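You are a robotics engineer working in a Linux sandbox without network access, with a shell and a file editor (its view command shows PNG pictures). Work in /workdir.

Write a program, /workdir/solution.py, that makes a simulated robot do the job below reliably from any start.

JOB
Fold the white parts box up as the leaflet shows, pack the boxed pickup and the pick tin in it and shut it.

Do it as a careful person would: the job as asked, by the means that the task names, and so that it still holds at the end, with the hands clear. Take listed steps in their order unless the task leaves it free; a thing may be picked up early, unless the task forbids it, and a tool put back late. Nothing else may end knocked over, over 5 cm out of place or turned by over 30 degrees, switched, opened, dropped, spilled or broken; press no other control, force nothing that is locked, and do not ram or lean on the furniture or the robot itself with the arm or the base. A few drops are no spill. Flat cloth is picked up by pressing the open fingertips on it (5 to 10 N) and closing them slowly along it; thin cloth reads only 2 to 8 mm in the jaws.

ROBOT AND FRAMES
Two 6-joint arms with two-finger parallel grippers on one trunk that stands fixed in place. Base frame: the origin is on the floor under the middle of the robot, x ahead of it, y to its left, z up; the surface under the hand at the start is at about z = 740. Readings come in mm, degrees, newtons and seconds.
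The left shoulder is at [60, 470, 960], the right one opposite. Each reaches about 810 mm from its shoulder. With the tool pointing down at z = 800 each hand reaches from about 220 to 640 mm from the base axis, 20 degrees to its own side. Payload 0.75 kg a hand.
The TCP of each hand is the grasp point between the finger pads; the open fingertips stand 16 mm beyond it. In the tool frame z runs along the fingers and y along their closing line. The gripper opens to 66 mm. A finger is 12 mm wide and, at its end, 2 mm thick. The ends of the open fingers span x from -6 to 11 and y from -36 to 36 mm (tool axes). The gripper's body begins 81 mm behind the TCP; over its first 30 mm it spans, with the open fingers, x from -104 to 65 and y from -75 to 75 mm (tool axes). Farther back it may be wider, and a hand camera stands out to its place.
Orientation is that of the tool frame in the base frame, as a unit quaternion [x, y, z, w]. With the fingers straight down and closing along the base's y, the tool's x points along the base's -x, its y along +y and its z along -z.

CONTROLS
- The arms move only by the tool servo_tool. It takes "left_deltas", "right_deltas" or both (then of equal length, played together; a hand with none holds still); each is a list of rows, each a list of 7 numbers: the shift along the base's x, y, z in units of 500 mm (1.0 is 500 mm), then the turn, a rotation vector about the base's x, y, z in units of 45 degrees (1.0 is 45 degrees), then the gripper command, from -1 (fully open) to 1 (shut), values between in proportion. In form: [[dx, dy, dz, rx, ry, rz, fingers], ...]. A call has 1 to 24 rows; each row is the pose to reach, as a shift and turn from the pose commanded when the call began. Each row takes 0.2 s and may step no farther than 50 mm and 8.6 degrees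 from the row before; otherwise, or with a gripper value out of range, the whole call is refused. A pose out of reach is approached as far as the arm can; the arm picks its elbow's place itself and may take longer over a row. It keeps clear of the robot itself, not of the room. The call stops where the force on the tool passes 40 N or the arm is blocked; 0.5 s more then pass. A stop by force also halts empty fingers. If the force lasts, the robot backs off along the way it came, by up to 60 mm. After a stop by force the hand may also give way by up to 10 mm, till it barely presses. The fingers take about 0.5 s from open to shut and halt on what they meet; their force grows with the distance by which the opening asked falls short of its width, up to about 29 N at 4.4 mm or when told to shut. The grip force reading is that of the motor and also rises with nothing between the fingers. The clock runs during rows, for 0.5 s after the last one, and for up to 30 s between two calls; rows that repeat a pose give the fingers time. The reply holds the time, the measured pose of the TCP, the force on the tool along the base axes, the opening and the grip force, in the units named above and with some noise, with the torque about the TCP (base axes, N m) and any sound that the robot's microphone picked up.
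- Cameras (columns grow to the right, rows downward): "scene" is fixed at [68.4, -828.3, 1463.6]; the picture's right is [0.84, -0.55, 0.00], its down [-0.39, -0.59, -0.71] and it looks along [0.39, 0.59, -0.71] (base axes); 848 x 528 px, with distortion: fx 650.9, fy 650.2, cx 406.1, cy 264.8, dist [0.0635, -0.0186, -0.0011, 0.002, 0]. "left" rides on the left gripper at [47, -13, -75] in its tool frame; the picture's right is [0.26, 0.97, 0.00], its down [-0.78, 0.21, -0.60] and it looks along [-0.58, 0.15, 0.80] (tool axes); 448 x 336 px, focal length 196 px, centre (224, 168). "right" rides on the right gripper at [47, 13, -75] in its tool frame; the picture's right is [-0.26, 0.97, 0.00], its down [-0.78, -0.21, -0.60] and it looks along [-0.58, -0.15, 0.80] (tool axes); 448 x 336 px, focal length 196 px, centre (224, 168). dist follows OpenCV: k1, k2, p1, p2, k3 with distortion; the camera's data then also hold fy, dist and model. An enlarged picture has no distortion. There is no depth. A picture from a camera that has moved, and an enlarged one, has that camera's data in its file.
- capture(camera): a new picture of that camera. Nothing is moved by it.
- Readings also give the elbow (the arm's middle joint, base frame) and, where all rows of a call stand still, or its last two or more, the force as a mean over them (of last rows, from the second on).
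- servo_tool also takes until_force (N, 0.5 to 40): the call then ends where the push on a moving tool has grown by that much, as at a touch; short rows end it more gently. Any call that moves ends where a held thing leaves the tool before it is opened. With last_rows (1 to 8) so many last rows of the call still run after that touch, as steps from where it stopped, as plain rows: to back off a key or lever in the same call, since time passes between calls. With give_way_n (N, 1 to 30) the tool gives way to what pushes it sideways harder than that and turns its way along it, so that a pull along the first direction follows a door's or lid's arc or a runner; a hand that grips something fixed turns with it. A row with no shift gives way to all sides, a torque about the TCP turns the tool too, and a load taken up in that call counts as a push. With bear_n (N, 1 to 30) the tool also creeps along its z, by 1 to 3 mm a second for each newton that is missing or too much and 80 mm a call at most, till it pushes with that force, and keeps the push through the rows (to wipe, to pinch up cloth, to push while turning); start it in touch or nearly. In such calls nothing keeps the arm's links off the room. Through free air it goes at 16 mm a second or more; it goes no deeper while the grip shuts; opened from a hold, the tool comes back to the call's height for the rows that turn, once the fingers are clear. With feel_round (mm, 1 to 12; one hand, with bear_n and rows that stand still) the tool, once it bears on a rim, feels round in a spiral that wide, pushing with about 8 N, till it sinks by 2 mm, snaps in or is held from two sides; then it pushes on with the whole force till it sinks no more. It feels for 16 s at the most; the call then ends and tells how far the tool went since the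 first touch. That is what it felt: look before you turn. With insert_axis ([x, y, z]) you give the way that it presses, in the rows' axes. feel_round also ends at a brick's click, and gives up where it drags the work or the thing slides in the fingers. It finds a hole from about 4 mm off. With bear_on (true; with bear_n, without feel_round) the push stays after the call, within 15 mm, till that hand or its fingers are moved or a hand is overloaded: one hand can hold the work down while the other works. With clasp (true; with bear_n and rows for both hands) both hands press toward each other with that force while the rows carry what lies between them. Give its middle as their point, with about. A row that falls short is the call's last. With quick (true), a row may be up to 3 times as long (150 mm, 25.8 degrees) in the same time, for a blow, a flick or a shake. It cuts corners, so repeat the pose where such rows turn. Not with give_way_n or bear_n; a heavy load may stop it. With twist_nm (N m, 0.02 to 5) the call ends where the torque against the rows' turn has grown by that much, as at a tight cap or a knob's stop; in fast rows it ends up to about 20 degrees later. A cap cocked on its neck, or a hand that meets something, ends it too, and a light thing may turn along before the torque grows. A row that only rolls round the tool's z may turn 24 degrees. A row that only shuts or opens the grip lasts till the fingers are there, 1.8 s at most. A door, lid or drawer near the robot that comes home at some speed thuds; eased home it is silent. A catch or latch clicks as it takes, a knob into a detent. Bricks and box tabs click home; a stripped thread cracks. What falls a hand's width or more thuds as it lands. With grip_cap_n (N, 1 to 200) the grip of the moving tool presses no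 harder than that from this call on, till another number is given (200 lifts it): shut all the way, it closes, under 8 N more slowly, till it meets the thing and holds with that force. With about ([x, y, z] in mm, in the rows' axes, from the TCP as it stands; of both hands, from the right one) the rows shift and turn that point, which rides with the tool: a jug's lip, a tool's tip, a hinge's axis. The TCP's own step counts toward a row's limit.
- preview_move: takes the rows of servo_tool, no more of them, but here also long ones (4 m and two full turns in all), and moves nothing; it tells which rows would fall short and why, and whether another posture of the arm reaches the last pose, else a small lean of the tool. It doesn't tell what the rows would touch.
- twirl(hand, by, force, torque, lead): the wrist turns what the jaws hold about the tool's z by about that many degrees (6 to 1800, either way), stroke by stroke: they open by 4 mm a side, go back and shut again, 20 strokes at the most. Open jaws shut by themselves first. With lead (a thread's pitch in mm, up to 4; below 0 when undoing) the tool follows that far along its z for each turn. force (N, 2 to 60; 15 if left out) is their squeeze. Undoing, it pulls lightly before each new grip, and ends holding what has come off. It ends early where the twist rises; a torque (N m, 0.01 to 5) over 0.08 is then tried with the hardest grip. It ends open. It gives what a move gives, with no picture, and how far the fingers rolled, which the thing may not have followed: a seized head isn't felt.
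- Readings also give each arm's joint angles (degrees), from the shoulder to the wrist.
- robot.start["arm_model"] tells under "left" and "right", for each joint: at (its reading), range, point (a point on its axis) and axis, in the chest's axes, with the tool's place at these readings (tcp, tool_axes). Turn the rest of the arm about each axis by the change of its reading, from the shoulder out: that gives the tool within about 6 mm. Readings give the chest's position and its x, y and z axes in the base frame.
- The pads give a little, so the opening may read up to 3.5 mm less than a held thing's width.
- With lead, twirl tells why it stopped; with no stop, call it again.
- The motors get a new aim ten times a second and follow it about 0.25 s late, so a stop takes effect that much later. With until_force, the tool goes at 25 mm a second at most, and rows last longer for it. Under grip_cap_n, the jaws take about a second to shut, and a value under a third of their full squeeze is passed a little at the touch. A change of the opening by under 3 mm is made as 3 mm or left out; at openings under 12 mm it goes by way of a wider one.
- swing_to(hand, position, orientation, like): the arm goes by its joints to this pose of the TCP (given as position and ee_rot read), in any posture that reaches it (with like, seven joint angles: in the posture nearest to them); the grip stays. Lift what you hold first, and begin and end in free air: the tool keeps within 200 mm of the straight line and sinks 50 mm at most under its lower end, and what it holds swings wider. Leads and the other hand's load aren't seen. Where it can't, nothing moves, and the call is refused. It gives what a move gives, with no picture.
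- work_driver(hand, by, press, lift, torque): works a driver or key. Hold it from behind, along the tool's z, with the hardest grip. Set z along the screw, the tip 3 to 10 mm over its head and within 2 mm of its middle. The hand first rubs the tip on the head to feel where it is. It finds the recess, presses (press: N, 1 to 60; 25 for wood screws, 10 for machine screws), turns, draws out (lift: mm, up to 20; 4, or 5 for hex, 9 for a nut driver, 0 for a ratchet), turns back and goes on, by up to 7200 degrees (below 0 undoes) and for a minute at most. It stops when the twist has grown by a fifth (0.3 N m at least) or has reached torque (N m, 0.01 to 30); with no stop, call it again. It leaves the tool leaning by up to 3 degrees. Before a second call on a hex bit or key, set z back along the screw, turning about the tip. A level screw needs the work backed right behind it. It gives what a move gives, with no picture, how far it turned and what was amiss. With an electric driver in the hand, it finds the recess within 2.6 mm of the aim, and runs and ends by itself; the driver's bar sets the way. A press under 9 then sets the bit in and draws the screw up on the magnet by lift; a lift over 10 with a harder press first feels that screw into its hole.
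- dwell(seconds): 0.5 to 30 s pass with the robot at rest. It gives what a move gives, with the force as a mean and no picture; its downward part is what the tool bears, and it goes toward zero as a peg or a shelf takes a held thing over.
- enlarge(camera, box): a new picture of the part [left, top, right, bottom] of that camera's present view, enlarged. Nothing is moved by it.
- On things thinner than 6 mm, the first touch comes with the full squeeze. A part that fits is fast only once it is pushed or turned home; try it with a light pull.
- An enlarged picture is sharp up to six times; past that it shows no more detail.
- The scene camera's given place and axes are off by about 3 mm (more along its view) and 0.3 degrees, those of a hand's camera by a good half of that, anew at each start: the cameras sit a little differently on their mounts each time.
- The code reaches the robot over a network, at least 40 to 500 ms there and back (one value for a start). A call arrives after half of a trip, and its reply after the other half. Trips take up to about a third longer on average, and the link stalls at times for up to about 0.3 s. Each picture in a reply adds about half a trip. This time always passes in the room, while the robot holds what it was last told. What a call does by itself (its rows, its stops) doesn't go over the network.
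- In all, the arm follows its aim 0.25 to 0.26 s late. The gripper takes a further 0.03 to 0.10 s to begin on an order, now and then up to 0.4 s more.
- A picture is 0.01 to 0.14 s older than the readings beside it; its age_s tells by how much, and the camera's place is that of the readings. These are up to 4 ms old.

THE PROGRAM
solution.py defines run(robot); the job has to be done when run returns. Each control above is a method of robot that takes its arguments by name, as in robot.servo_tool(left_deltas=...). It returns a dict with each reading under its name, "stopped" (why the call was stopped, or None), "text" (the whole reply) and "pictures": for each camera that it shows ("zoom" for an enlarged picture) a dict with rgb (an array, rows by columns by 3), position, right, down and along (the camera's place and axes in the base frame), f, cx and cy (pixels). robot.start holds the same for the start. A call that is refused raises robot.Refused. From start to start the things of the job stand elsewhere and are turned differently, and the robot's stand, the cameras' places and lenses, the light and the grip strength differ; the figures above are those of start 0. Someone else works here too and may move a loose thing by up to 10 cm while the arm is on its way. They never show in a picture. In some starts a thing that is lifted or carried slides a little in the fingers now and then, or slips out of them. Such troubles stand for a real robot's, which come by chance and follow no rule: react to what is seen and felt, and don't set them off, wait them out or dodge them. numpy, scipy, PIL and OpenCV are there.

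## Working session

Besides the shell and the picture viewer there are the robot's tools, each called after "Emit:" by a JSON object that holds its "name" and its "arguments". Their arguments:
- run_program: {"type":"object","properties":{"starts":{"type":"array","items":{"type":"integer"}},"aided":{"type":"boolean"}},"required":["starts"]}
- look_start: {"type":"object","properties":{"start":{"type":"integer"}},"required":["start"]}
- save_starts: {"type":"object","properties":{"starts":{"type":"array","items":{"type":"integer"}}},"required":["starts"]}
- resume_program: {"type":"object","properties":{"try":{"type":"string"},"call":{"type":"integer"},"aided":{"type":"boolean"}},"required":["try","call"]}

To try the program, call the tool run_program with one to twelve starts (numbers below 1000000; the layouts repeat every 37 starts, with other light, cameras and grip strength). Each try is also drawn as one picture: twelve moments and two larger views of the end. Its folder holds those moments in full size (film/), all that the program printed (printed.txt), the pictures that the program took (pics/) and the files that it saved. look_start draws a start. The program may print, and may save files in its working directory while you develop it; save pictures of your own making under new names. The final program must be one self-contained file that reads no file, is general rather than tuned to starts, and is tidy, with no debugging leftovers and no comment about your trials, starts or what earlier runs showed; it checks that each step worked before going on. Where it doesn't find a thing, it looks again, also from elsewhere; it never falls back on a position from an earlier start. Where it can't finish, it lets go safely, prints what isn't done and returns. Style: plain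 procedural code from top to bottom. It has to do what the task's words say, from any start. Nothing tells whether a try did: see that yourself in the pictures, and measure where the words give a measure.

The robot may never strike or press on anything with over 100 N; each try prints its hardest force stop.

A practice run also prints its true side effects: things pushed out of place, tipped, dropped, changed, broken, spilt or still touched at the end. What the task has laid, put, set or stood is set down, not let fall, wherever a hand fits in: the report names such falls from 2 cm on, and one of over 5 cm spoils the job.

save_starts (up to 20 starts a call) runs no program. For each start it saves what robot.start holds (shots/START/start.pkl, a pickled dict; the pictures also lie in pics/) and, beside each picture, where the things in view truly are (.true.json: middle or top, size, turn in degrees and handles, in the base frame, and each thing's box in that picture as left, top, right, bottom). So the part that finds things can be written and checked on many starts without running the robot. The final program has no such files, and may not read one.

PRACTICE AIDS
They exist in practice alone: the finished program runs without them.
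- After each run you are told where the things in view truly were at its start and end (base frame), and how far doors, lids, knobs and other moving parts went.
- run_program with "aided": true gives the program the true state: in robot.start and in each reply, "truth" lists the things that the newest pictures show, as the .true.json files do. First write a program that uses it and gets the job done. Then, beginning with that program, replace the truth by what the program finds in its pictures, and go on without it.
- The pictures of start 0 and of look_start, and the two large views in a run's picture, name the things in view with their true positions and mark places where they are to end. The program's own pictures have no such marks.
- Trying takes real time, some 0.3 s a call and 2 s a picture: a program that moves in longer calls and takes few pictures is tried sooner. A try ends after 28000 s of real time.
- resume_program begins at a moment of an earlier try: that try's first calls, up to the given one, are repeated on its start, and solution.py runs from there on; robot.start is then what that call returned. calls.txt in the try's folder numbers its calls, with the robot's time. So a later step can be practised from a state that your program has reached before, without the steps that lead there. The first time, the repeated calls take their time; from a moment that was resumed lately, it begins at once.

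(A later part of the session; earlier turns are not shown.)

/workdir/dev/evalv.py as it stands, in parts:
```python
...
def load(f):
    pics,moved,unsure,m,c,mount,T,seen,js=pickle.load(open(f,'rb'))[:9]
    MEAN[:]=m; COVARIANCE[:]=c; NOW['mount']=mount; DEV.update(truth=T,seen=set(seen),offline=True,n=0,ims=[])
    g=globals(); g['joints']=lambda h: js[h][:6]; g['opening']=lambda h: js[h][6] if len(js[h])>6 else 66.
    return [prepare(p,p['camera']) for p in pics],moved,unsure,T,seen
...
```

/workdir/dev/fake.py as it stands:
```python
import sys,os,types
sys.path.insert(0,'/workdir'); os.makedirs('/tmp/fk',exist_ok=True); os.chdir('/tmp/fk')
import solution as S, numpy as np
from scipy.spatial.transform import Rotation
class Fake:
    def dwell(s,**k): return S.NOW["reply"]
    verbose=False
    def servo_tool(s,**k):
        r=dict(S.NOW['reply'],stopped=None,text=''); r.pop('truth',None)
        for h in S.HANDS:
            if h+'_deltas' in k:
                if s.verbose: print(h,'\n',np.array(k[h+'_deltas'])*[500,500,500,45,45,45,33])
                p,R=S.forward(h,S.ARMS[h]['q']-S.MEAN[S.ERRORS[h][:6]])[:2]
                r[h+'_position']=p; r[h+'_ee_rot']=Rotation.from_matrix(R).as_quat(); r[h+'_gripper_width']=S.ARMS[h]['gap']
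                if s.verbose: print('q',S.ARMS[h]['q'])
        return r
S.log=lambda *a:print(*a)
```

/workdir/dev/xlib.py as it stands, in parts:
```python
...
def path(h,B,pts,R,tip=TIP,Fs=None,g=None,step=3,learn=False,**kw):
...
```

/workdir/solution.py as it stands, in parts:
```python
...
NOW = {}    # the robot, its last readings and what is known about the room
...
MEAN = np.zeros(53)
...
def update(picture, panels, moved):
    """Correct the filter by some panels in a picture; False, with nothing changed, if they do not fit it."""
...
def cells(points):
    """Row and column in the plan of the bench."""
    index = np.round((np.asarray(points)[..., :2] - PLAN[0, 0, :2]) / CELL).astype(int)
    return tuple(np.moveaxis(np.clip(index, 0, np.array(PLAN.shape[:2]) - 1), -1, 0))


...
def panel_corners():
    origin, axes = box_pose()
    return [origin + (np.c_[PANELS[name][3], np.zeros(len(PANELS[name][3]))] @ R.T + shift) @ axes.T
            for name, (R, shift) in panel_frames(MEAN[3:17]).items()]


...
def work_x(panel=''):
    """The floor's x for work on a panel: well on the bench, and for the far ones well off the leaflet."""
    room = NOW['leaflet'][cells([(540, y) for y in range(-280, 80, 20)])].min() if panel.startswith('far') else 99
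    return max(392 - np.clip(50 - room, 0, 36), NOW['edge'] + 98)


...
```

```bash
cd /workdir && for d in runs/056_*; do echo == $d; awk '/STEP shut 1/{exit} /STEP/{s=$2} /force on the tool|force (left|right)|blocked/{print s, prev; print s, $0} {prev=$0}' $d/log.txt | cut -c1-170 | sed 's/(the readings are from.*//'; done
```

```text
== runs/056_start1
raise_sides done inset 10 r #183 tip=[-78.  -14.3   4.4] miss=[-0.9  0.7  0.8] F=[-11  -8  29] w=53.7/8.4 | 
raise_sides    STOP stopped in row 2 (right hand): the force on the tool passed its limit at 40 N 
raise_wings_and_flap    roll r #606 tip=[ -78.  -222.9    4. ] miss=[-1.9 -0.9  0.2] F=[-9 -6 25] w=46.0/8.7 | Wn=34
raise_wings_and_flap    force right #607 [-12.6  -8.1  29.5]
raise_wings_and_flap bite near wing 41 r #627 tip=[ -57.4 -223.7    3.4] miss=[-1.5 -1.7  0.4] F=[ 4  2 17] w=66.0/0.0 | Wn=41 box=408,-25,0 t0
raise_wings_and_flap    force right #629 [-11.8  -6.1  33.1]
pack   see pickup l [] || [440. 205. 750.   0.   0.]
pack    force left #708 [-5.1 -1.2 33. ]
== runs/056_start16
raise_sides took pickup l #66 tip=[ 41.1 294.7   9.7] miss=[-2.1 -0.8 -2.8] F=[0 0 0] w=44.2/19.0 | 
raise_sides    STOP stopped in row 7 (left hand): the arm was blocked; the commanded pose is now the measured one
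raise_sides took pickup l #88 tip=[ 39.8 298.2  12.4] miss=[-0.1 -0.3 -0.1] F=[ 6 -3 -2] w=44.2/19.8 | 
raise_sides    STOP stopped in row 10 (left hand): the arm was blocked; the commanded pose is now the measured one
raise_sides took pickup l #110 tip=[ 33.3 299.6  12.5] miss=[ 0.3  0.1 -0. ] F=[-6  3  0] w=44.2/18.4 | 
raise_sides    STOP stopped in row 7 (left hand): the arm was blocked; the commanded pose is now the measured one
raise_sides took pickup l #132 tip=[ 33.3 298.5  12.7] miss=[ 0.9 -0.3  0.2] F=[-3  2  1] w=44.2/18.9 | 
raise_sides    STOP stopped in row 7 (left hand): the arm was blocked; the commanded pose is now the measured one
raise_sides took pickup l #154 tip=[ 27.1 300.   11.9] miss=[ 0.7 -0.6 -0.6] F=[-5  4  1] w=44.2/19.4 | 
raise_sides    STOP stopped in row 8 (left hand): the arm was blocked; the commanded pose is now the measured one
raise_sides took pickup l #176 tip=[ 28.  300.2  12.6] miss=[ 2.  -0.1  0.1] F=[-5  3  0] w=44.2/18.9 | 
raise_sides    STOP stopped in row 7 (left hand): the arm was blocked; the commanded pose is now the measured one
raise_sides took pickup l #198 tip=[ 23.3 300.   11.3] miss=[ 0.3 -1.  -1.2] F=[-1  1  1] w=44.2/19.2 | 
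raise_sides    STOP stopped in row 6 (left hand): the arm was blocked; the commanded pose is now the measured one
raise_sides took pickup l #220 tip=[ 20.4 300.2  11.2] miss=[-0.5 -0.9 -1.3] F=[-4  4  4] w=44.2/19.9 | 
raise_sides    STOP stopped in row 9 (left hand): the arm was blocked; the commanded pose is now the measured one
raise_sides took pickup l #242 tip=[ 17.6 303.5  11.8] miss=[ 0.1 -0.3 -0.7] F=[ 0 -1  5] w=44.2/18.9 | 
raise_sides    STOP stopped in row 9 (left hand): the arm was blocked; the commanded pose is now the measured one
raise_sides took pickup l #264 tip=[ 13.6 305.4  12.2] miss=[ 0.5 -0.6 -0.3] F=[-3  2  2] w=44.2/19.6 | 
raise_sides    STOP stopped in row 8 (left hand): the arm was blocked; the commanded pose is now the measured one
raise_sides bite near side 32 r #478 tip=[-70.2 -16.2   4.3] miss=[-0.3 -1.2  1.3] F=[ 4  5 17] w=66.0/1.0 | Sn=33
raise_sides    force right #480 [-12.5  -8.5  32.9]
raise_sides   look112 r108/127  box=[389.  -91.2  -6.2] off=[ 4.   7.8 -0.2]
raise_sides    STOP stopped in row 5 (right hand): the force on the tool passed its limit at 40 N 
raise_wings_and_flap bite far wing 46 r #896 tip=[  52.8 -222.8    5. ] miss=[-0.3 -0.8  2. ] F=[-4 -3 29] w=66.0/1.3 | Wf=45
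raise_wings_and_flap    force right #897 [-7.5 -5.7 31.7]
raise_wings_and_flap    roll r #930 tip=[ -76.5 -222.3    5.4] miss=[-0.8 -0.3  1.8] F=[-8 -6 30] w=47.1/9.0 | Wn=34
raise_wings_and_flap    force right #931 [-12.   -5.2  34.9]
raise_wings_and_flap   gripped 58.2 expected 61.0
raise_wings_and_flap    force right #942 [-9.6 -3.7 33. ]
raise_wings_and_flap bite near wing 41 r #951 tip=[ -55.  -222.3    4.8] miss=[ 0.8 -0.3  1.8] F=[ 3  0 25] w=65.5/0.2 | Wn=40 box=396,-33,2 t0
raise_wings_and_flap    force right #952 [-10.   -5.2  34. ]
raise_wings_and_flap    force right #952 [-10.   -5.2  34. ]
raise_wings_and_flap    STOP stopped in row 9 (right hand): the force on the tool passed its limit at 40 N 
raise_wings_and_flap bite near wing 84 r #961 tip=[ -38.3 -222.4    5.1] miss=[-0.8 -0.4  2.1] F=[-1  0 27] w=59.8/0.0 | Wn=84 box=399,-32,2 t0
raise_wings_and_flap    force right #963 [-10.8  -4.1  32.1]
raise_wings_and_flap    roll r #992 tip=[   0.9 -280.     5.8] miss=[ 0.9 -0.4  2.5] F=[-7 -6 26] w=49.0/9.6 | P=35
raise_wings_and_flap    force right #993 [-7.5 -9.1 30.9]
== runs/056_start17
raise_sides bite near side 33 r #197 tip=[-69.7 -14.7   3.5] miss=[0.1 0.3 0.5] F=[ 5  4 15] w=66.1/1.8 | Sn=33 box=392,-97,-2 t0
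raise_sides    force right #199 [-9.6 -6.5 32.2]
raise_wings_and_flap    roll r #553 tip=[ -75.8 -223.2    5. ] miss=[-0.6 -1.2  1.6] F=[-6 -2 26] w=48.1/8.4 | Wn=35
raise_wings_and_flap    force right #554 [-11.5  -5.6  34.6]
raise_wings_and_flap bite near wing 41 r #573 tip=[ -56.7 -222.6    3.8] miss=[-0.9 -0.6  0.8] F=[ 0  0 21] w=66.1/0.1 | Wn=40 box=385,-40,-3 t0
raise_wings_and_flap    force right #575 [-14.3  -5.7  34.6]
raise_wings_and_flap bite near wing 83 r #583 tip=[ -38.4 -222.6    3.9] miss=[-0.9 -0.6  0.9] F=[ 2  3 20] w=60.3/0.3 | Wn=84 box=387,-38,-2 t0
raise_wings_and_flap    force right #585 [-10.3  -3.7  31.2]
raise_wings_and_flap    roll r #597 tip=[   1.  -279.4    4.9] miss=[ 1.  -0.2  1.8] F=[-6 -7 26] w=49.9/9.7 | P=36
raise_wings_and_flap    force right #598 [-7.6 -9.5 32.1]
== runs/056_start18
raise_sides bite near side 58 r #190 tip=[-58.3 -14.7   3.7] miss=[-0.3  0.3  0.7] F=[ 4  5 17] w=66.0/0.0 | Sf=68 Sn=59 box=393,-99,-1 t0
raise_sides    force right #192 [-12.3  -8.3  33.2]
raise_wings_and_flap    roll r #551 tip=[ -75.4 -222.3    5.1] miss=[-0.2 -0.3  1.7] F=[-8 -6 30] w=48.1/10.1 | Wn=35
raise_wings_and_flap    force right #552 [-11.3  -5.   35.5]
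raise_wings_and_flap bite near wing 57 r #570 tip=[ -51.9 -222.7    4.6] miss=[-1.3 -0.7  1.6] F=[-1 -3 28] w=66.0/0.1 | Wn=57 box=398,-31,-3 t0
raise_wings_and_flap    force right #571 [-13.3  -7.5  35.7]
raise_wings_and_flap    force right #571 [-13.3  -7.5  35.7]
raise_wings_and_flap    force right #572 [-14.1  -6.2  35.8]
raise_wings_and_flap bite near wing 87 r #580 tip=[ -38.2 -222.9    4.7] miss=[-0.7 -0.9  1.7] F=[ 2  1 21] w=58.4/1.0 | Wn=86 box=403,-27,-1 t0
raise_wings_and_flap    force right #581 [-9.  -1.7 33.7]
raise_wings_and_flap    force right #581 [-9.  -1.7 33.7]
raise_wings_and_flap    STOP stopped in row 3 (right hand): the force on the tool passed its limit at 40 N 
raise_wings_and_flap bite near wing 86 r #601 tip=[ -37.1 -222.7    4.3] miss=[ 0.4 -0.7  1.3] F=[ 2  0 19] w=58.9/2.2 | Wn=86 box=393,-39,2 t0
raise_wings_and_flap    force right #603 [-8.5 -5.8 32. ]
raise_wings_and_flap    roll r #615 tip=[   0.5 -279.6    5.3] miss=[ 0.5 -0.3  2.2] F=[-8 -5 26] w=49.9/9.8 | P=37
raise_wings_and_flap    force right #616 [-9.9 -7.4 33.7]
== runs/056_start19
raise_sides   look41 r92/99  box=[378.8 -97.   -2.5] off=[0.8 6.  0.5]
raise_sides    STOP stopped in row 4 (right hand): the force on the tool passed its limit at 40 N 
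raise_sides   gripped 58.9 expected 61.0
raise_sides    force right #186 [-10.7  -9.8  29.8]
raise_sides bite near side 55 r #232 tip=[-57.6 -14.9   4.1] miss=[-1.   0.1  1.1] F=[ 5  6 16] w=65.9/0.1 | Sn=56 box=391,-102,-2 t0
raise_sides    force right #234 [-9.3 -5.7 32. ]
raise_wings_and_flap    roll r #619 tip=[ -74.3 -221.7    5.6] miss=[0.7 0.3 2.4] F=[-7 -5 28] w=48.6/9.0 | Wn=35
raise_wings_and_flap    force right #620 [-12.4  -5.2  35.7]
raise_wings_and_flap bite near wing 48 r #639 tip=[ -52.6 -221.9    4.9] miss=[-0.4  0.1  1.9] F=[ 1 -1 23] w=65.9/0.2 | Wn=48 box=398,-24,-5 t0
raise_wings_and_flap    force right #641 [-11.1  -5.   36. ]
raise_wings_and_flap    roll r #663 tip=[   0.4 -280.7    5.6] miss=[ 0.4 -1.1  2.3] F=[-5 -7 28] w=49.0/8.9 | P=35
raise_wings_and_flap    force right #664 [ -8.8 -10.4  35.1]
== runs/056_start3
raise_sides bite near side 50 r #180 tip=[-61.3 -16.6   3.3] miss=[-1.5 -1.6  0.3] F=[ 4  3 17] w=66.1/1.4 | Sf=72 Sn=51 box=412,-91,-1 t0
raise_sides    force right #182 [-11.7  -7.7  30.5]
raise_wings_and_flap    roll r #577 tip=[ -74.9 -221.6    5. ] miss=[0.2 0.4 1.7] F=[-7 -2 25] w=48.3/9.0 | Wn=35
raise_wings_and_flap    force right #578 [-10.8  -4.6  34.2]
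raise_wings_and_flap bite near wing 54 r #596 tip=[ -48.4 -222.1    3.9] miss=[ 0.3 -0.1  0.9] F=[ 4  2 19] w=66.1/0.7 | Wn=54 box=399,-31,-3 t0
raise_wings_and_flap    force right #598 [-11.9  -3.5  31.9]
== runs/056_start37
raise_sides bite near side 33 r #288 tip=[-71.2 -15.7   2.9] miss=[-1.3 -0.7 -0.1] F=[ 1  3 16] w=66.0/0.7 | Sn=33 box=404,-92,-3 t0
raise_sides    force right #290 [-9.3 -7.  31.3]
raise_wings_and_flap    roll r #645 tip=[ -76.5 -223.     3.8] miss=[-1.4 -1.   0.5] F=[-10  -6  28] w=48.5/9.6 | Wn=35
raise_wings_and_flap    force right #646 [-11.9  -6.3  31.6]
raise_wings_and_flap bite near wing 56 r #665 tip=[ -51.  -221.5    3.2] miss=[0.5 0.5 0.2] F=[ 1  1 16] w=65.8/0.6 | Wn=55 box=402,-28,-2 t0
raise_wings_and_flap    force right #666 [-11.7  -6.2  31. ]
raise_wings_and_flap    force right #666 [-11.7  -6.2  31. ]
raise_wings_and_flap    force right #667 [-11.6  -4.8  32.1]
raise_wings_and_flap    roll r #700 tip=[   0.8 -279.2    3.8] miss=[0.8 0.4 0.5] F=[-8 -6 25] w=49.2/8.2 | P=35
raise_wings_and_flap    force right #701 [-8.2 -7.9 32.1]
raise_wings_and_flap bite flap 48 r #721 tip=[   0.4 -256.9    2.7] miss=[ 0.4  0.1 -0.3] F=[ 0  2 17] w=66.0/0.0 | P=48 box=402,-28,0 t0
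raise_wings_and_flap    force right #722 [-6.7 -8.3 31.7]
== runs/056_start39
raise_sides bite near side 33 r #196 tip=[-69.8 -15.3   4. ] miss=[-0.2 -0.3  1. ] F=[ 2  3 20] w=66.0/0.1 | Sn=34 box=392,-92,-2 t0
raise_sides    force right #197 [-9.4 -6.6 31.3]
raise_sides    force right #197 [-9.4 -6.6 31.3]
raise_sides    STOP stopped in row 3 (right hand): the force on the tool passed its limit at 41 N 
raise_wings_and_flap    roll r #549 tip=[ -76.5 -222.9    5.1] miss=[-0.3 -0.9  1.3] F=[-9 -7 29] w=46.0/8.9 | Wn=34
raise_wings_and_flap    force right #550 [-12.1  -8.4  33.8]
raise_wings_and_flap bite near wing 42 r #570 tip=[ -56.  -222.6    5.5] miss=[-0.7 -0.6  2.5] F=[ 1  1 22] w=65.5/0.6 | Wn=42 box=399,-30,2 t0
raise_wings_and_flap    force right #571 [-12.3  -5.9  34. ]
raise_wings_and_flap    force right #571 [-12.3  -5.9  34. ]
raise_wings_and_flap    STOP stopped in row 9 (right hand): the force on the tool passed its limit at 40 N 
raise_wings_and_flap    roll r #605 tip=[   1.2 -279.8    6.2] miss=[ 1.2 -0.9  3.3] F=[-7 -7 28] w=50.7/9.4 | P=36
raise_wings_and_flap    force right #606 [ -8.4 -10.   34.9]
pack STEP pack 1
pack    STOP stopped in row 1 (left hand): the force on the tool changed by as much as was asked; the commanded pose now lies on the row's line, as far along as the tool 
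== runs/056_start43
close_front pinch -2 tip=[ 0.8 69.8 19.1] lean=-2.1 F=[-6.  7. -0.] w=28.6/3.3 F=90.5 T=97.8 I=54.0 [394.0, -35.0, 741.0] 0
close_front    STOP stopped in row 3 (right hand): the force on the tool passed its limit at 40 N 
raise_wings_and_flap   look97 r90/114  box=[394.9 -36.9  -7. ] off=[-1.1 -4.9 -0. ]
raise_wings_and_flap    STOP stopped in row 4 (right hand): the force on the tool passed its limit at 40 N 
raise_wings_and_flap    roll r #557 tip=[ -74.7 -224.6    4.8] miss=[-0.  -2.6  1.8] F=[-7 -4 23] w=49.4/10.1 | Wn=36
raise_wings_and_flap    force right #558 [-10.8  -5.7  31.4]
== runs/056_start46
raise_sides bite near side 32 r #151 tip=[-70.9 -14.8   4.1] miss=[-0.8  0.2  1.1] F=[ 4  4 19] w=66.0/1.2 | Sn=33 box=382,-112,-2 t0
raise_sides    force right #153 [-13.1  -9.1  34.4]
raise_wings_and_flap    roll r #503 tip=[ -74.5 -222.7    4.8] miss=[ 0.  -0.7  1.8] F=[-8 -3 30] w=49.6/9.1 | Wn=35
raise_wings_and_flap    force right #504 [-11.1  -3.2  38. ]
raise_wings_and_flap bite near wing 54 r #522 tip=[ -48.9 -222.4    4.2] miss=[-0.4 -0.4  1.2] F=[ 2  1 22] w=66.0/0.2 | Wn=54 box=384,-36,-3 t0
raise_wings_and_flap    force right #524 [-12.3  -5.1  34. ]
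raise_wings_and_flap bite near wing 86 r #532 tip=[ -37.3 -221.4    4.1] miss=[0.2 0.6 1.1] F=[ 0 -1 28] w=58.0/0.6 | Wn=86 box=388,-34,-3 t0
raise_wings_and_flap    force right #534 [-10.8  -3.3  32.9]
raise_wings_and_flap    roll r #546 tip=[   0.3 -280.8    5. ] miss=[ 0.3 -1.3  1.7] F=[-5 -7 25] w=49.3/8.3 | P=35
raise_wings_and_flap    force right #547 [ -8.7 -10.   32.8]
== runs/056_start49
raise_sides bite near side 32 r #194 tip=[-69.4 -15.1   4.8] miss=[ 0.7 -0.1  1.8] F=[ 3  6 15] w=65.9/0.0 | Sn=33 box=391,-88,-3 t0
raise_sides    force right #196 [-10.8  -6.5  31.7]
raise_sides   look61 s323/351 Ebf=-2~1(-23) box=[390.2 -93.5  -1.7] off=[ 3.2 -4.5  0.3] BAD
raise_sides    force right #251 [-14.7 -12.6  28.1]
raise_wings_and_flap    roll r #564 tip=[ -75.  -224.4    5. ] miss=[ 0.3 -2.4  1.7] F=[-9 -5 28] w=48.1/9.3 | Wn=35
raise_wings_and_flap    force right #565 [-10.4  -6.3  34.2]
raise_wings_and_flap bite near wing 52 r #584 tip=[ -49.1 -222.1    4.3] miss=[ 0.4 -0.1  1.3] F=[ 4  3 14] w=65.9/1.3 | Wn=52 box=382,-20,-3 t0
raise_wings_and_flap    force right #586 [-13.   -6.   32.4]
== runs/056_start51
raise_sides bite near side 52 r #209 tip=[-60.4 -16.1   2.8] miss=[-1.8 -1.1 -0.2] F=[ 3  3 16] w=66.0/1.0 | Sn=52 box=401,-88,1 t0
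raise_sides    force right #211 [-12.5 -10.6  31.9]
raise_sides   look60 r62/65 Efn=-26~5(-17) box=[394.9 -94.9   0.9] off=[-1.1 -0.9 -0.1] BAD
raise_sides    force right #286 [-14.7 -16.   27.5]
raise_wings_and_flap    roll r #644 tip=[ -74.7 -221.7    4.4] miss=[0.3 0.3 1.2] F=[-8 -6 26] w=48.6/8.7 | Wn=35
raise_wings_and_flap    force right #645 [-12.   -7.6  32.9]
raise_wings_and_flap bite near wing 52 r #669 tip=[ -50.3 -222.4    3.9] miss=[-0.8 -0.4  0.9] F=[ 4  2 17] w=66.0/0.2 | Wn=53
raise_wings_and_flap    force right #671 [-12.7  -4.8  32.8]
```

```bash
cd /workdir && ls runs/056_start16/*room* runs/056_start37/*room* runs/056_start39/*room*; sed -n 66,76p runs/056_start16/calls.txt | cut -c1-200; python3 - <<'E'
from PIL import Image
import glob
ims=[Image.open(sorted(glob.glob(f'/workdir/runs/056_start{s}/*room*'))[-1]) for s in (16,37,39)]
W=ims[0].width*2;H=ims[0].height*2
m=Image.new('RGB',(W,H*3))
for i,im in enumerate(ims): m.paste(im.resize((W,H)),(0,H*i))
m.save('/tmp/m0.png')
E
```

```text
runs/056_start16/s005_room.png
runs/056_start16/s020_room.png
runs/056_start37/s005_room.png
runs/056_start37/s020_room.png
runs/056_start39/s005_room.png
runs/056_start39/s020_room.png
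66 126.5 s servo_tool
67 127.9 s servo_tool
68 133.4 s servo_tool
69 134.4 s servo_tool
70 136.0 s servo_tool
71 137.9 s servo_tool
72 143.3 s servo_tool
73 144.6 s servo_tool
74 145.8 s servo_tool
75 147.7 s servo_tool
76 149.3 s servo_tool
```

View /tmp/m0.png

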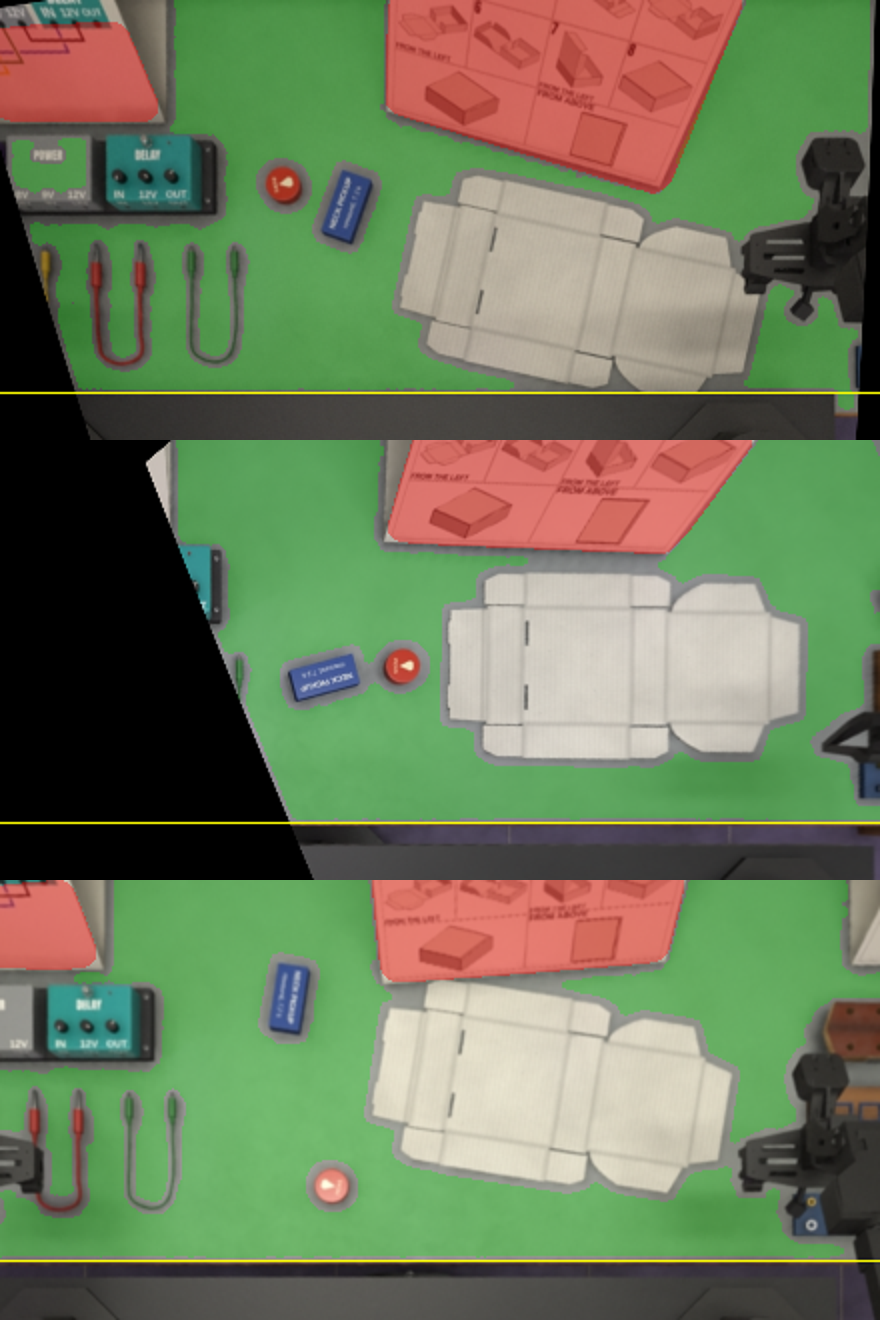

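```bash
cd /workdir && ls shots | tr '\n' ' '; python3 - <<'E'
import json,glob,numpy as np
for s in range(20):
    f=glob.glob(f'/workdir/shots/{s}/pics/*scene.true.json')
    if not f: continue
    T=json.load(open(f[0]))
    T=T if isinstance(T,list) else T.get('things',T)
    d={t['name']:t for t in T}
    if s==0: print(list(d)); print([t for n,t in d.items() if 'leaflet' in n])
    l=[t for n,t in d.items() if 'leaflet' in n][0]; b=d['white parts box']
    print(s,'leaflet',l['centre'],l.get('size'),l.get('yaw'),'| box',b['centre'][:2],round(b['yaw']%360-180))
E
grep -i -E "leaflet" runs/056_start16/*.txt | head -5 | cut -c1-300
```

```text
0 1 10 11 12 13 14 15 16 17 18 19 2 3 4 5 6 7 8 9 ['white parts box', 'boxed pickup', 'white parts box inside', 'pick tin', 'white parts box back wall', 'white parts box inner wall', 'white parts box lid', 'white parts box wall top', 'white parts box right front ear', 'white parts box right back ear', 'white parts box right lid wing', 'white parts box left back ear', 'white parts box left lid wing', 'white parts box front wall', 'white parts box lid flap', 'white parts box right side']
[]Traceback (most recent call last):
  File "<stdin>", line 9, in <module>
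IndexError: list index out of range
```

```bash
cd /workdir && cat dev/room_test.py; ls runs/056_start16 | grep -v -E "^(p|i)[0-9]" | tr '\n' ' '; cat dev/dry2.py | head -50; cat dev/evalv.py
```

```text
import sys,os,pickle,json,time,glob,cv2,numpy as np
sys.path.insert(0,'/workdir'); os.makedirs('/tmp/rt',exist_ok=True); os.chdir('/tmp/rt'); os.system('rm -f /tmp/rt/*')
import solution as S
S.DEV['offline']=True; S.log=lambda *a:None
M,C=S.MEAN.copy(),S.COVARIANCE.copy()
class R: pass
for s in range(20):
    r=R(); r.start=pickle.load(open(f'/workdir/shots/{s}/start.pkl','rb')); S.MEAN[:]=M; S.COVARIANCE[:]=C; S.PLACES.clear()
    S.start_up(r); pic=S.NOW['overview']; T={x['name']:x for x in json.load(open(f'/workdir/shots/{s}/pics/000_scene.true.json'))['things']}
    S.MEAN[:3]=400,-100,0; t=time.time(); c=S.search(pic); t=time.time()-t
    b=T['white parts box']; tr=np.array([*b['centre'][:2],b['yaw']%360-180]); S.MEAN[:3]=c[0]; S.expect(S.PLACE,None,[5,5,2]); ok=S.look([pic])
    out=f'{s} {t:.1f}s {np.array(c[0])-tr} {ok} {S.MEAN[:3]-tr}'
    for it,n in (('pickup','boxed pickup'),('tin','pick tin')):
        for cam,p in (('s',pic),('l',S.prepare(r.start['pictures']['left'],'left')))[::-1]:
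            if S.see_item(p,it) and n in T:
                e=S.PLACES[it][:3]-[*T[n]['centre'][:2],T[n]['yaw']]; e[2]=(e[2]+90)%180-90 if it=='pickup' else 0; out+=f' {it[0]}{cam}{np.round(e).astype(int)}'
            else: out+=f' {it[0]}{cam}-'
    S.map_room(pic); print(out,S.NOW['edge'])
ims=[cv2.imread(f) for f in sorted(glob.glob('s*_room.png'))]
cv2.imwrite('/tmp/m0.png',np.vstack([np.hstack(ims[i:i+4]) for i in range(0,20,4)]))
calls.txt cp_broken_793.pkl cp_close_front_843.pkl cp_curled_747.pkl cp_get_ready_38.pkl cp_pack_1061.pkl cp_raise_sides_562.pkl cp_raise_wings_and_flap_1008.pkl cp_raised_1091.pkl cp_shut_1125.pkl cp_turn_ears_in_710.pkl film film.png log.txt pics printed.txt s005_room.png s020_room.png solution.py # usage: dry2.py RUN checkpoint first_step [x y th] : planning-only run with a fake robot and no vision
exec(open('/workdir/dev/fake.py').read())
S.checkpoint=lambda *a:None; S.rep=lambda *a:None; S.fine=lambda *a:None; S.note=lambda *a:None
S.holding=lambda i:S.ARMS["left"]["gap"]==0
S.look=lambda *a,**k:True; S.photo=lambda *a,**k:None; S.see_item=lambda *a:True
rf=S.roll_front
def roll(h): rf(h); S.NOW['clicks']=2
S.roll_front=roll
sd=S.set_down
def set_down(item,take,goal,lean):
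    r=sd(item,take,goal,lean); S.PLACES[item]=goal.copy(); return r
S.set_down=set_down
import glob
f=Fake(); S.restore(f,os.path.basename(glob.glob('/workdir/runs/'+sys.argv[1]+'*')[0]),sys.argv[2]); S.DEV['strict']=True
if len(sys.argv)>5: S.MEAN[:3]=[float(a) for a in sys.argv[5:8]]
S.work(S.STEPS[int(sys.argv[3]):int(sys.argv[4])])
# usage: evalv.py solution_file step runs...   -> summary of saved looks replayed offline
import sys,os,glob,time
from multiprocessing import Pool
exec(open(sys.argv[1]).read())
cv2.setNumThreads(1)
def log(*a): pass
def load(f):
    pics,moved,unsure,m,c,mount,T,seen,js=pickle.load(open(f,'rb'))[:9]
    MEAN[:]=m; COVARIANCE[:]=c; NOW['mount']=mount; DEV.update(truth=T,seen=set(seen),offline=True,n=0,ims=[])
    g=globals(); g['joints']=lambda h: js[h][:6]; g['opening']=lambda h: js[h][6] if len(js[h])>6 else 66.
    return [prepare(p,p['camera']) for p in pics],moved,unsure,T,seen
def one(f):
    pics,moved,unsure,T,seen=load(f); before=MEAN.copy(); t=time.time()
    ok=look(pics,moved,unsure)
    errs={k:angle(k)-T[k]['now'] for k in unsure if k in seen}
    fr=[(s[0],)+tuple(map(int,s[1:].split('/'))) for s in DEV['fits']]
    return f.split('/')[-2][:3]+f.split('/')[-2][9:].rjust(3,'_')+f[-8:-4],ok,errs,fr,(MEAN[:3]-true_place()) if 'white parts box' in seen else None,time.time()-t,{k:doubt(k) for k in unsure}
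if __name__=='__main__':
    files=[f for r in sys.argv[3:] for d in sorted(glob.glob(f'/workdir/runs/{r}*')) for f in sorted(glob.glob(d+'/p*.pkl'))]
    step=int(sys.argv[2]); files=[f for i,f in enumerate(files) if pickle.load(open(f,'rb'))[2] or (step and i%step==0)]
    with Pool(2) as P: res=P.map(one,files,4)
    print(len(res),'looks; NOFIT:',' '.join(n+':'+','.join(f'{c}{a}/{b}' for c,a,b in fr) for n,ok,_,fr,*_ in res if not ok))
    for cam in 'slr':
        v=np.array([a/max(b,1) for *_,fr,_,_,_ in res for c,a,b in fr if c==cam and b>20]); print(cam,len(v),'frac pct 5/25/50',np.round(100*np.percentile(v,[5,25,50])))
    E={}
    for n,ok,errs,*_ in res:
        for k,e in errs.items(): E.setdefault(SHORT[k][0],[]).append(e)
    print(' '.join(f'{k}:n{len(v)} med{np.median(v):.1f} mad{np.median(np.abs(v)):.1f} >3:{(np.abs(v)>3).sum()}' for k,v in E.items()))
    print('BAD',' '.join(f'{n}:{SHORT[k]}{e:+.0f}~{d[k]:.0f}' for n,ok,errs,_,_,_,d in res for k,e in errs.items() if abs(e)>4))
    print('time',np.mean([r[5] for r in res]))
```

```bash
cd /workdir && cat > /tmp/lf.py <<'E'
import sys,glob,pickle,numpy as np
sys.path.insert(0,'/workdir')
import solution as S
S.log=lambda *a:None
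seen=set()
for f in sorted(glob.glob('/workdir/runs/05*/cp_get_ready*.pkl'),reverse=True):
    s=int(f.split('start')[1].split('/')[0])%37
    if s in seen: continue
    seen.add(s)
    m,c,a,n,d,pl=pickle.load(open(f,'rb')); S.MEAN[:]=m; S.NOW.update(n)
    def clear(p):
        S.MEAN[:3]=p; pts=np.vstack(S.panel_corners()); return S.NOW['leaflet'][S.cells(pts)].min()
    print(s,np.round(m[:3]),'edge',S.NOW['edge'],'now %.0f'%clear(m[:3]),'side %.0f'%clear([S.work_x(),-95,0]),'front %.0f'%clear([S.work_x(),-35,0]),'far x %.0f'%S.work_x('far'),'%.0f'%clear([S.work_x('far'),-95,0]))
E
python3 /tmp/lf.py | sort -n; grep -E "slide" runs/056_start16/log.txt | head -20
```

```text
0 [ 439. -265.   -1.] edge 204.0 now 35 side 87 front 90 far x 392 87
1 [266. -66.  12.] edge 192.0 now 90 side 15 front 18 far x 356 51
2 [ 475. -160.   -9.] edge 207.0 now 3 side 96 front 102 far x 392 96
3 [ 471. -121.   -3.] edge 309.0 now 81 side 144 front 147 far x 407 144
6 [ 382. -163.   32.] edge 219.0 now 15 side 96 front 102 far x 392 96
8 [ 427. -282.  -11.] edge 186.0 now 3 side 44 front 53 far x 377 59
9 [ 414. -213.    9.] edge 261.0 now 86 side 135 front 138 far x 392 135
10 [ 406. -151.   30.] edge 258.0 now 43 side 81 front 80 far x 392 81
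12 [429. -82.   4.] edge 258.0 now 51 side 110 front 107 far x 392 110
14 [362. -40.  31.] edge 228.0 now 36 side 105 front 105 far x 392 105
16 [ 355. -204.  -12.] edge 189.0 now 34 side -25 front -7 far x 356 12
17 [416. -90. -28.] edge 258.0 now 26 side 78 front 59 far x 392 78
18 [368. -15.  25.] edge 207.0 now 23 side 84 front 84 far x 392 84
19 [463. -63.  -6.] edge 255.0 now 15 side 96 front 93 far x 392 96
  slide [ 353.6 -204.5  -12.4] [356. -95.   0.] {'left': 20, 'right': 25}
  slide [ 371.4 -104.4   -2.9] [356. -95.   0.] {'left': 25, 'right': 25}
  slide [344.  -93.7  -3.3] [392. -95.   0.] {'left': 25, 'right': 25}
  slide [387.5 -92.8  -6.2] [392. -95.   0.] {'left': 25, 'right': 25}
  slide [396.4 -85.5  -0.7] [356. -95.   0.] {'right': 25}
  slide [358.1 -94.9   0.2] [356. -35.   0.] {'right': 25}
  slide [357.6 -37.4   0.7] [392. -35.   0.] {'right': 25}
  slide [379.6 -39.5   0.6] [356. -35.   0.] {'right': 25}
  slide [362.7 -27.5   0.3] [392. -35.   0.] {'right': 25}
  slide [404.6 -24.5   2.8] [392. -35.   0.] {'left': 25, 'right': 25}
  slide [396.4 -20.7   1.7] [392.  10.   0.] {'right': 25}
  slide [391.7   2.7   2. ] [392. -55.   0.] {'right': 24}
```

```bash
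cd /workdir && for s in 3 19; do echo == $s; awk '/CHECKPOINT broken/{f=1} /STEP raise_wings/{f=0} f' runs/056_start$s/log.txt | cut -c1-170 | sed 's/ miss=[^]]*]//; s/\[[0-9.]*, -[0-9.]*, 74.*//' | head -48; done; grep -B6 -A3 "FAILED" runs/056_start46/log.txt | cut -c1-190
```

```text
== 3
CHECKPOINT broken call 439
  choose left margin 14 (-1, 10)
  look89 l72/83 T=35~3(27) I=9~3(18) Sn=86~0(92) box=[403.6 -36.9  -0.3] off=[ 4.6  3.1 -0.3] BAD
    . l #443 tip=[ -0.1 132.7  60.5] F=[-3  3  2] w=24.8/0.0 | 
    . l #444 tip=[ 1.6 96.9 73.2] F=[-4  3  2] w=51.8/0.1 | F=66 T=31 I=24
    . l #445 tip=[ 1.3 78.8 74.3] F=[-2  4  4] w=66.1/0.1 | F=75 T=37 I=28
    . l #446 tip=[ 1.8 62.9 65.7] F=[-3  3  4] w=66.1/0.1 | F=85 T=47 I=35
    . l #447 tip=[ 1.7 57.6 56. ] F=[-4  3  5] w=52.1/1.6 | F=88 T=57 I=43
    . l #448 tip=[ 1.9 56.1 48.9] F=[-1  2  4] w=46.2/1.7 | Sf=86 F=90 T=65 I=47
    . l #449 tip=[ 3.3 50.5 36.3] F=[-4  2  5] w=43.8/0.9 | Sf=88 T=79
    . l #450 tip=[ 2.3 46.6 23.8] F=[-5  5  5] w=39.9/3.5 | Sf=89 Eff=90 Efn=91 F=88 T=91
    . l #451 tip=[ 2.5 55.  16.9] F=[-5  6  3] w=30.4/0.8 | I=60
pinch -2 tip=[ 1.9 71.9 14.9] lean=-1.9 F=[-7.  8.  1.] w=28.0/2.5 F=88.8 T=97.2 I=59.0 
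pinch 2 tip=[ 1.9 73.5 15.7] lean=1.3 F=[ 5. -4. -2.] w=22.4/11.3 F=88.8 T=93.3 I=67.5 
pinch 6 tip=[ 1.9 76.6 16.7] lean=5.6 F=[ 5. -3. -1.] w=15.7/16.5 F=88.9 T=77.1 I=92.0 
pinch 6 tip=[ 2.1 78.  16.8] lean=6.1 F=[ 8. -8. -3.] w=12.6/28.8 F=89.3 T=71.8 I=101.5 
pinch 0 tip=[ 2.  79.9 17. ] lean=0.3 F=[-4.  6.  3.] w=8.4/19.9 F=90.0 T=70.5 I=109.6 
drag tip=[ 2.1 79.9 16.8] lean=0.0 F=[ 3. -3. 14.] w=8.4/18.8 F=89.9 T=71.3 I=108.8 
drag tip=[ 2.3 80.3 16.3] lean=-0.1 F=[-0.  0. 20.] w=8.4/18.9 F=90.0 T=73.4 I=106.8 
drag tip=[ 2.3 80.4 15.9] lean=-0.3 F=[-6.  6. 22.] w=8.4/19.1 F=90.0 T=76.8 I=103.6 
drag tip=[ 2.2 79.9 15.7] lean=-0.3 F=[-3.  3. 23.] w=8.4/19.2 F=90.2 T=78.8 I=101.6 
up tip=[-1.  79.9 95.8] lean=-0.5 F=[ 1. -1. -2.] w=30.4/0.0 F=89.6 T=79.1 I=100.0 
  look90 s167/203 l6/16 s194/344 l10/104 F=32~3(90) T=55~4(79) I=56~5(100) Sf=83~1(90) Sn=86~0(91) box=[403.1 -37.1  -0.5] off=[3.1 3.9 0.5] BAD
FAILED the tabs do not click home
STEP close_front 1
  look91 s268/389 s293/393 F=68~3(90) I=-8~5(100) box=[403.3 -36.9  -0.5] off=[3.3 3.1 0.5]
  choose right margin 25 
  look92 r161/254 F=68~3(90) T=55~4(79) I=-8~5(100) Sf=83~1(90) Sn=85~0(91) box=[402.6 -37.3  -0.3] off=[2.6 2.7 0.7] BAD
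CHECKPOINT curled call 474
CHECKPOINT broken call 474
  choose left margin 25 (-1, 10)
  look93 l53/95 F=68~1(90) T=55~3(79) I=-8~4(100) Sf=83~1(90) Sn=85~1(91) Ebn=94~1(86) box=[402.1 -38.1  -0.4] off=[8.1 2.9 0.6] BAD
    . l #478 tip=[-1.3 92.3 74.7] F=[-3  1  1] w=59.5/0.1 | Sn=91 Ebn=86 F=90 T=79 I=100 box=394,-41,-1 t0
    . l #479 tip=[-3.4 73.7 70.9] F=[-3  3  2] w=66.1/0.0 | 
    . l #480 tip=[-1.  59.  52.5] F=[-2  1  1] w=51.1/0.1 | 
    . l #481 tip=[-1.1 58.7 49.5] F=[-4  2  2] w=51.1/0.0 | 
    . l #482 tip=[-1.4 57.5 38.4] F=[ 0  0 -2] w=45.1/0.1 | 
    . l #483 tip=[-1.7 51.7 30.9] F=[-5  3  0] w=42.0/0.0 | 
    . l #484 tip=[ 0.  47.  21.1] F=[-6  7  2] w=39.5/1.4 | 
    . l #485 tip=[ 0.8 54.2 14.5] F=[-6  6  1] w=31.8/0.7 | 
pinch -2 tip=[ 0.9 72.1 11.8] lean=-2.4 F=[-7.  9.  1.] w=28.0/0.8 F=89.6 T=79.1 I=99.9 
   >> heard: click, click
pinch 2 tip=[ 1.9 74.4 11.5] lean=1.4 F=[ 7. -6. -4.] w=20.3/1.1 F=89.6 T=79.5 I=99.5 
pinch 6 tip=[ 2.7 77.9 12.1] lean=5.6 F=[ 7. -5. -3.] w=12.9/0.9 F=89.6 T=79.7 I=99.4 
pinch 6 tip=[ 2.7 79.  11.8] lean=5.6 F=[ 9. -7.  1.] w=8.8/29.4 F=89.6 T=80.7 I=99.8 
pinch 0 tip=[ 1.3 80.2 12.5] lean=0.0 F=[-3.  4. -1.] w=8.4/29.2 F=90.0 T=81.3 I=99.2 
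drag tip=[ 1.5 80.1 12. ] lean=-0.2 F=[ 4. -4. 11.] w=8.4/18.3 F=90.0 T=81.4 I=99.1 
drag tip=[ 1.6 79.8 11.8] lean=-0.4 F=[ 1. -0. 18.] w=8.4/17.8 F=90.0 T=81.4 I=99.1 
== 19
CHECKPOINT broken call 460
  choose left margin 14 (-1, 10)
  look93 l49/76 F=38~1(34) T=43~3(38) I=12~3(20) Sn=83~0(89) box=[388.8 -46.4  -1.3] off=[ 2.8  6.6 -0.3] BAD
    . l #464 tip=[  0.2 128.4  62.4] F=[-4  3  2] w=25.9/0.0 | F=34 T=38 I=22
    . l #465 tip=[ 0.6 92.5 70.3] F=[-3  3  2] w=51.8/0.0 | F=58 T=49 I=29
    . l #466 tip=[ 1.  74.9 70.1] F=[-4  5  3] w=65.6/0.0 | F=66 T=55 I=32
    . l #467 tip=[ 1.7 61.4 60.8] F=[-3  2  3] w=56.0/0.3 | F=71 T=65 I=38
    . l #468 tip=[ 1.9 59.1 54.2] F=[-2  3  6] w=52.2/1.5 | Sf=89 Eff=95 F=73 T=70 I=42
    . l #469 tip=[ 2.  55.4 51.5] F=[-3  3  6] w=47.7/8.1 | Eff=93 Efn=100 F=78 T=65 I=48
    . l #470 tip=[ 3.2 47.8 47.7] F=[-8  8 18] w=43.8/7.4 | Sn=91 Efn=108 F=87 T=56 I=57
    . l #471 tip=[ 5.6 42.8 42.6] F=[-8 11 20] w=41.6/5.5 | Eff=105 F=91 T=37 I=79
   STOP stopped in row 3 (left hand): the held thing left the tool; the commanded pose is now the measured one
    . l #473 tip=[ 1.9 52.8 16.3] F=[ 5 -5 -2] w=30.7/1.2 | Sf=90 Sn=90 Eff=90 Efn=90 F=88 T=72 I=82
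pinch -2 tip=[-0.  70.4 13.9] lean=-2.0 F=[-5.  7.  3.] w=27.5/0.9 F=88.1 T=73.5 I=85.3 
pinch 2 tip=[-1.6 70.1 13.9] lean=1.8 F=[ 7. -8. -2.] w=19.5/2.5 F=88.7 T=75.5 I=91.1 
pinch 6 tip=[-2.9 72.6 14.4] lean=5.7 F=[ 5. -6. -1.] w=12.8/2.4 F=89.5 T=70.0 I=105.2 
pinch 6 tip=[-3.2 74.  14.4] lean=5.9 F=[ 6. -8.  0.] w=9.0/27.0 F=89.9 T=70.7 I=109.4 
pinch 0 tip=[-3.5 76.9 14. ] lean=0.0 F=[-5.  5.  2.] w=8.3/27.2 F=90.0 T=76.4 I=104.0 
drag tip=[-3.3 77.  13.7] lean=0.0 F=[-4.  3. 14.] w=8.6/16.6 F=89.8 T=76.7 I=103.6 
drag tip=[-3.3 77.  13.6] lean=-0.2 F=[-4.  4. 20.] w=8.6/16.9 F=90.0 T=76.9 I=103.4 
drag tip=[-3.1 76.9 12.5] lean=-0.5 F=[-1.  0. 21.] w=8.6/13.6 F=90.0 T=78.1 I=102.2 
drag tip=[-2.9 76.9  6. ] lean=-0.7 F=[ 1. -2. 14.] w=9.0/9.9 F=90.0 T=79.6 I=100.8 
up tip=[-4.2 81.7 94.1] lean=-0.9 F=[ 1. -1. -3.] w=29.8/0.1 F=89.6 T=78.5 I=100.5 
  look94 s181/187 l1/15 s240/348 l5/100 F=37~3(90) T=55~4(78) I=51~4(100) Sn=82~0(90) Efn=94~1(90) box=[380.3 -54.1  -1.5] off=[-0.7  4.9  0.5] BAD
FAILED the tabs do not click home
STEP close_front 1
  look95 s312/380 s350/425 F=74~2(90) I=-11~4(100) box=[381.2 -54.1  -1.6] off=[0.2 4.9 0.4]
  choose right margin 25 
  look96 r191/240 F=74~3(90) T=55~3(78) I=-11~4(100) Sn=81~0(90) Efn=94~1(90) box=[381.2 -53.4  -2. ] off=[ 0.2  5.6 -0. ] BAD
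CHECKPOINT curled call 496
CHECKPOINT broken call 496
  choose left margin 25 (-1, 10)
  look97 l44/73 F=75~1(90) T=54~3(78) I=-11~4(101) Sn=81~1(92) Efn=94~1(90) Ebn=94~1(86) box=[381.5 -54.7  -1.9] off=[7.5 4.3 0.1] BAD
    . l #500 tip=[ 0.2 85.8 76.5] F=[-3  2  1] w=65.9/0.0 | Sn=92 Ebn=86 F=90 T=78 I=101 box=374,-59,-2 t0
    . l #501 tip=[-2.6 73.2 72.9] F=[-3  3  2] w=65.9/0.1 | 
    . l #502 tip=[ 0.3 58.6 53.7] F=[-3  2  1] w=50.9/0.1 | 
    . l #503 tip=[-0.6 58.8 51.1] F=[-4  2  2] w=50.9/0.2 | 
    . l #504 tip=[ 2.5 57.9 41.2] F=[-1  1 -2] w=44.8/0.0 | 
    . l #505 tip=[ 3.7 51.7 32.5] F=[-3  3  1] w=41.9/0.0 | 
    . l #506 tip=[ 7.1 45.3 25.7] F=[-5  6  1] w=41.9/0.4 | 
    . l #507 tip=[ 7.4 53.9 19. ] F=[-4  5  2] w=31.0/0.5 | 
pinch -2 tip=[ 8.2 71.8 22.4] lean=-2.1 F=[-5.  7.  0.] w=28.2/0.1 F=89.6 T=77.2 I=101.8 
pinch 2 tip=[ 8.5 74.2 22.6] lean=1.3 F=[ 3. -3. -4.] w=20.5/1.7 F=89.6 T=76.7 I=102.3 
pinch 6 tip=[ 9.7 77.9 22.6] lean=5.3 F=[ 6. -5. -2.] w=12.2/1.4 F=89.7 T=76.2 I=102.8 
pinch 6 tip=[ 9.6 78.9 22.6] lean=5.8 F=[ 7. -8.  0.] w=9.3/27.2 F=89.7 T=76.6 I=103.7 
   >> heard: click, click
pinch 0 tip=[ 8.1 79.6 22.6] lean=-0.0 F=[-5.  5. -0.] w=8.6/26.8 F=90.2 T=80.3 I=100.2 
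drag tip=[ 8.1 79.7 22.3] lean=-0.2 F=[-4.  3. 10.] w=8.6/15.9 F=89.9 T=80.3 I=100.1 
bite far wing 87 r #480 tip=[  37.1 -221.6    3.7] miss=[-0.4  0.4  0.7] F=[-3 -3 25] w=58.6/1.9 | Wf=87 box=380,-40,-6 t0
done inset 45 r #482 tip=[  42.5 -221.3    4.9] miss=[3.7 0.7 1.1] F=[ 4 -1 23] w=8.1/0.1 | Wf=172
  look89 s328/389 r139/151 s373/435 r185/197 Wf=93~0(93) box=[387.7 -35.5  -5.7] off=[8.7 3.5 0.3]
  choose right margin 6 (-1, 0)
  look90 r232/249  box=[387.9 -35.6  -5.5] off=[8.9 3.4 0.5]
   >> right hand out of reach, approached as far as the arm can: row 4 (row 4: the arm would meet the robot's body; short by 9.0 mm and 2.0 degrees)
FAILED the right hand was stopped as it pressed
STEP raise_wings_and_flap 1
  look91 s379/435  box=[389.  -35.5  -5.1] off=[ 9.   3.5 -0.1]
  choose right margin 9 (-1, 0)
```

```bash
cd /workdir && for d in runs/05[1-6]*; do awk -v d=$(basename $d) '/heard: click/{c=1} /^pinch -2/{if(!s)c=0; s=1} /^pinch/{match($0,/w=[0-9.]*/); w=substr($0,RSTART,RLENGTH)} /^up tip/{match($0,/F=[0-9.]* T=[0-9.]* I=[0-9.]*/); print d,w,"click="c,substr($0,RSTART,RLENGTH); s=0}' $d/log.txt; done; for d in runs/056*; do grep -E "^lock|heard" $d/log.txt | sed 's/tip=.*w=[0-9./]* //; s/\[.*//' | tr '\n' ' '; echo; done
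```

```text
051_start9 w=8.2 click= F=51.9 T=35.9 I=69.8
052_start0 w=18.9 click= F=51.6 T=55.4 I=46.8
052_start0 w=41.6 click= F=58.4 T=31.9 I=59.8
052_start0 w=42.2 click= F=55.3 T=34.9 I=61.6
052_start10 w=8.4 click=1 F=89.6 T=79.1 I=100.0
052_start12 w=17.3 click= F=51.3 T=56.1 I=54.0
052_start12 w=40.8 click= F=58.5 T=28.3 I=55.7
052_start12 w=39.1 click= F=75.6 T=22.3 I=101.0
052_start2 w=8.9 click=1 F=89.5 T=79.4 I=99.7
052_start6 w=8.2 click=1 F=89.5 T=79.9 I=99.2
052_start8 w=8.4 click=1 F=89.5 T=80.2 I=98.8
052_start9 w=8.4 click= F=89.6 T=78.9 I=100.1
053_start12 w=8.2 click=1 F=89.5 T=81.3 I=97.8
054_start0 w=0.0 click=0 F=22.0 T=52.6 I=43.7
054_start0 w=0.0 click=0 F=14.8 T=60.4 I=51.7
055_start0 w=8.3 click=1 F=89.5 T=80.6 I=98.5
056_start1 w=8.4 click=1 F=89.5 T=80.1 I=99.0
056_start16 w=8.2 click=1 F=89.5 T=80.0 I=99.1
056_start17 w=8.1 click=1 F=89.5 T=80.2 I=98.9
056_start18 w=8.5 click=1 F=89.5 T=80.2 I=98.9
056_start19 w=8.3 click=0 F=89.6 T=78.5 I=100.5
056_start19 w=8.6 click=1 F=89.5 T=79.4 I=99.7
056_start3 w=8.4 click=0 F=89.6 T=79.1 I=100.0
056_start3 w=8.4 click=1 F=89.5 T=81.7 I=97.4
056_start37 w=8.3 click=1 F=89.6 T=79.1 I=99.9
056_start39 w=8.3 click=1 F=89.5 T=80.1 I=99.0
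056_start43 w=9.2 click=1 F=89.5 T=80.5 I=98.6
056_start46 w=8.1 click=1 F=89.5 T=80.3 I=98.8
056_start49 w=8.4 click=1 F=89.5 T=83.0 I=96.1
056_start51 w=8.1 click=1 F=89.5 T=81.8 I=97.3
   >> heard: click, click lock F=89.4 T=89.2 I=90.0  lock F=89.5 T=91.9 I=87.3  
   >> heard: click, click lock F=89.4 T=88.7 I=90.5  lock F=90.3 T=90.7 I=88.5  
   >> heard: click, click lock F=89.3 T=88.7 I=90.5  lock F=89.4 T=93.6 I=85.6  
   >> heard: click, click lock F=89.4 T=94.2 I=85.0  lock F=89.4 T=94.7 I=84.5  
   >> heard: click, click lock F=89.4 T=88.2 I=91.0  lock F=89.4 T=92.7 I=86.5  
   >> heard: click, click lock F=89.5 T=94.4 I=84.8  lock F=89.5 T=94.6 I=84.6  
   >> heard: click, click lock F=89.4 T=87.5 I=91.7  lock F=89.4 T=90.9 I=88.3  
   >> heard: click, click lock F=89.5 T=94.7 I=84.6  lock F=89.5 T=94.6 I=84.6  
   >> heard: click, click lock F=89.5 T=91.9 I=87.3  lock F=89.4 T=92.4 I=86.8  
   >> heard: click, click lock F=89.5 T=93.7 I=85.5  lock F=89.4 T=94.1 I=85.1  
   >> heard: click, click lock F=89.4 T=94.9 I=84.3  lock F=89.4 T=94.9 I=84.3  
   >> heard: click, click lock F=89.3 T=88.3 I=90.9  lock F=89.3 T=89.3 I=89.9  
```

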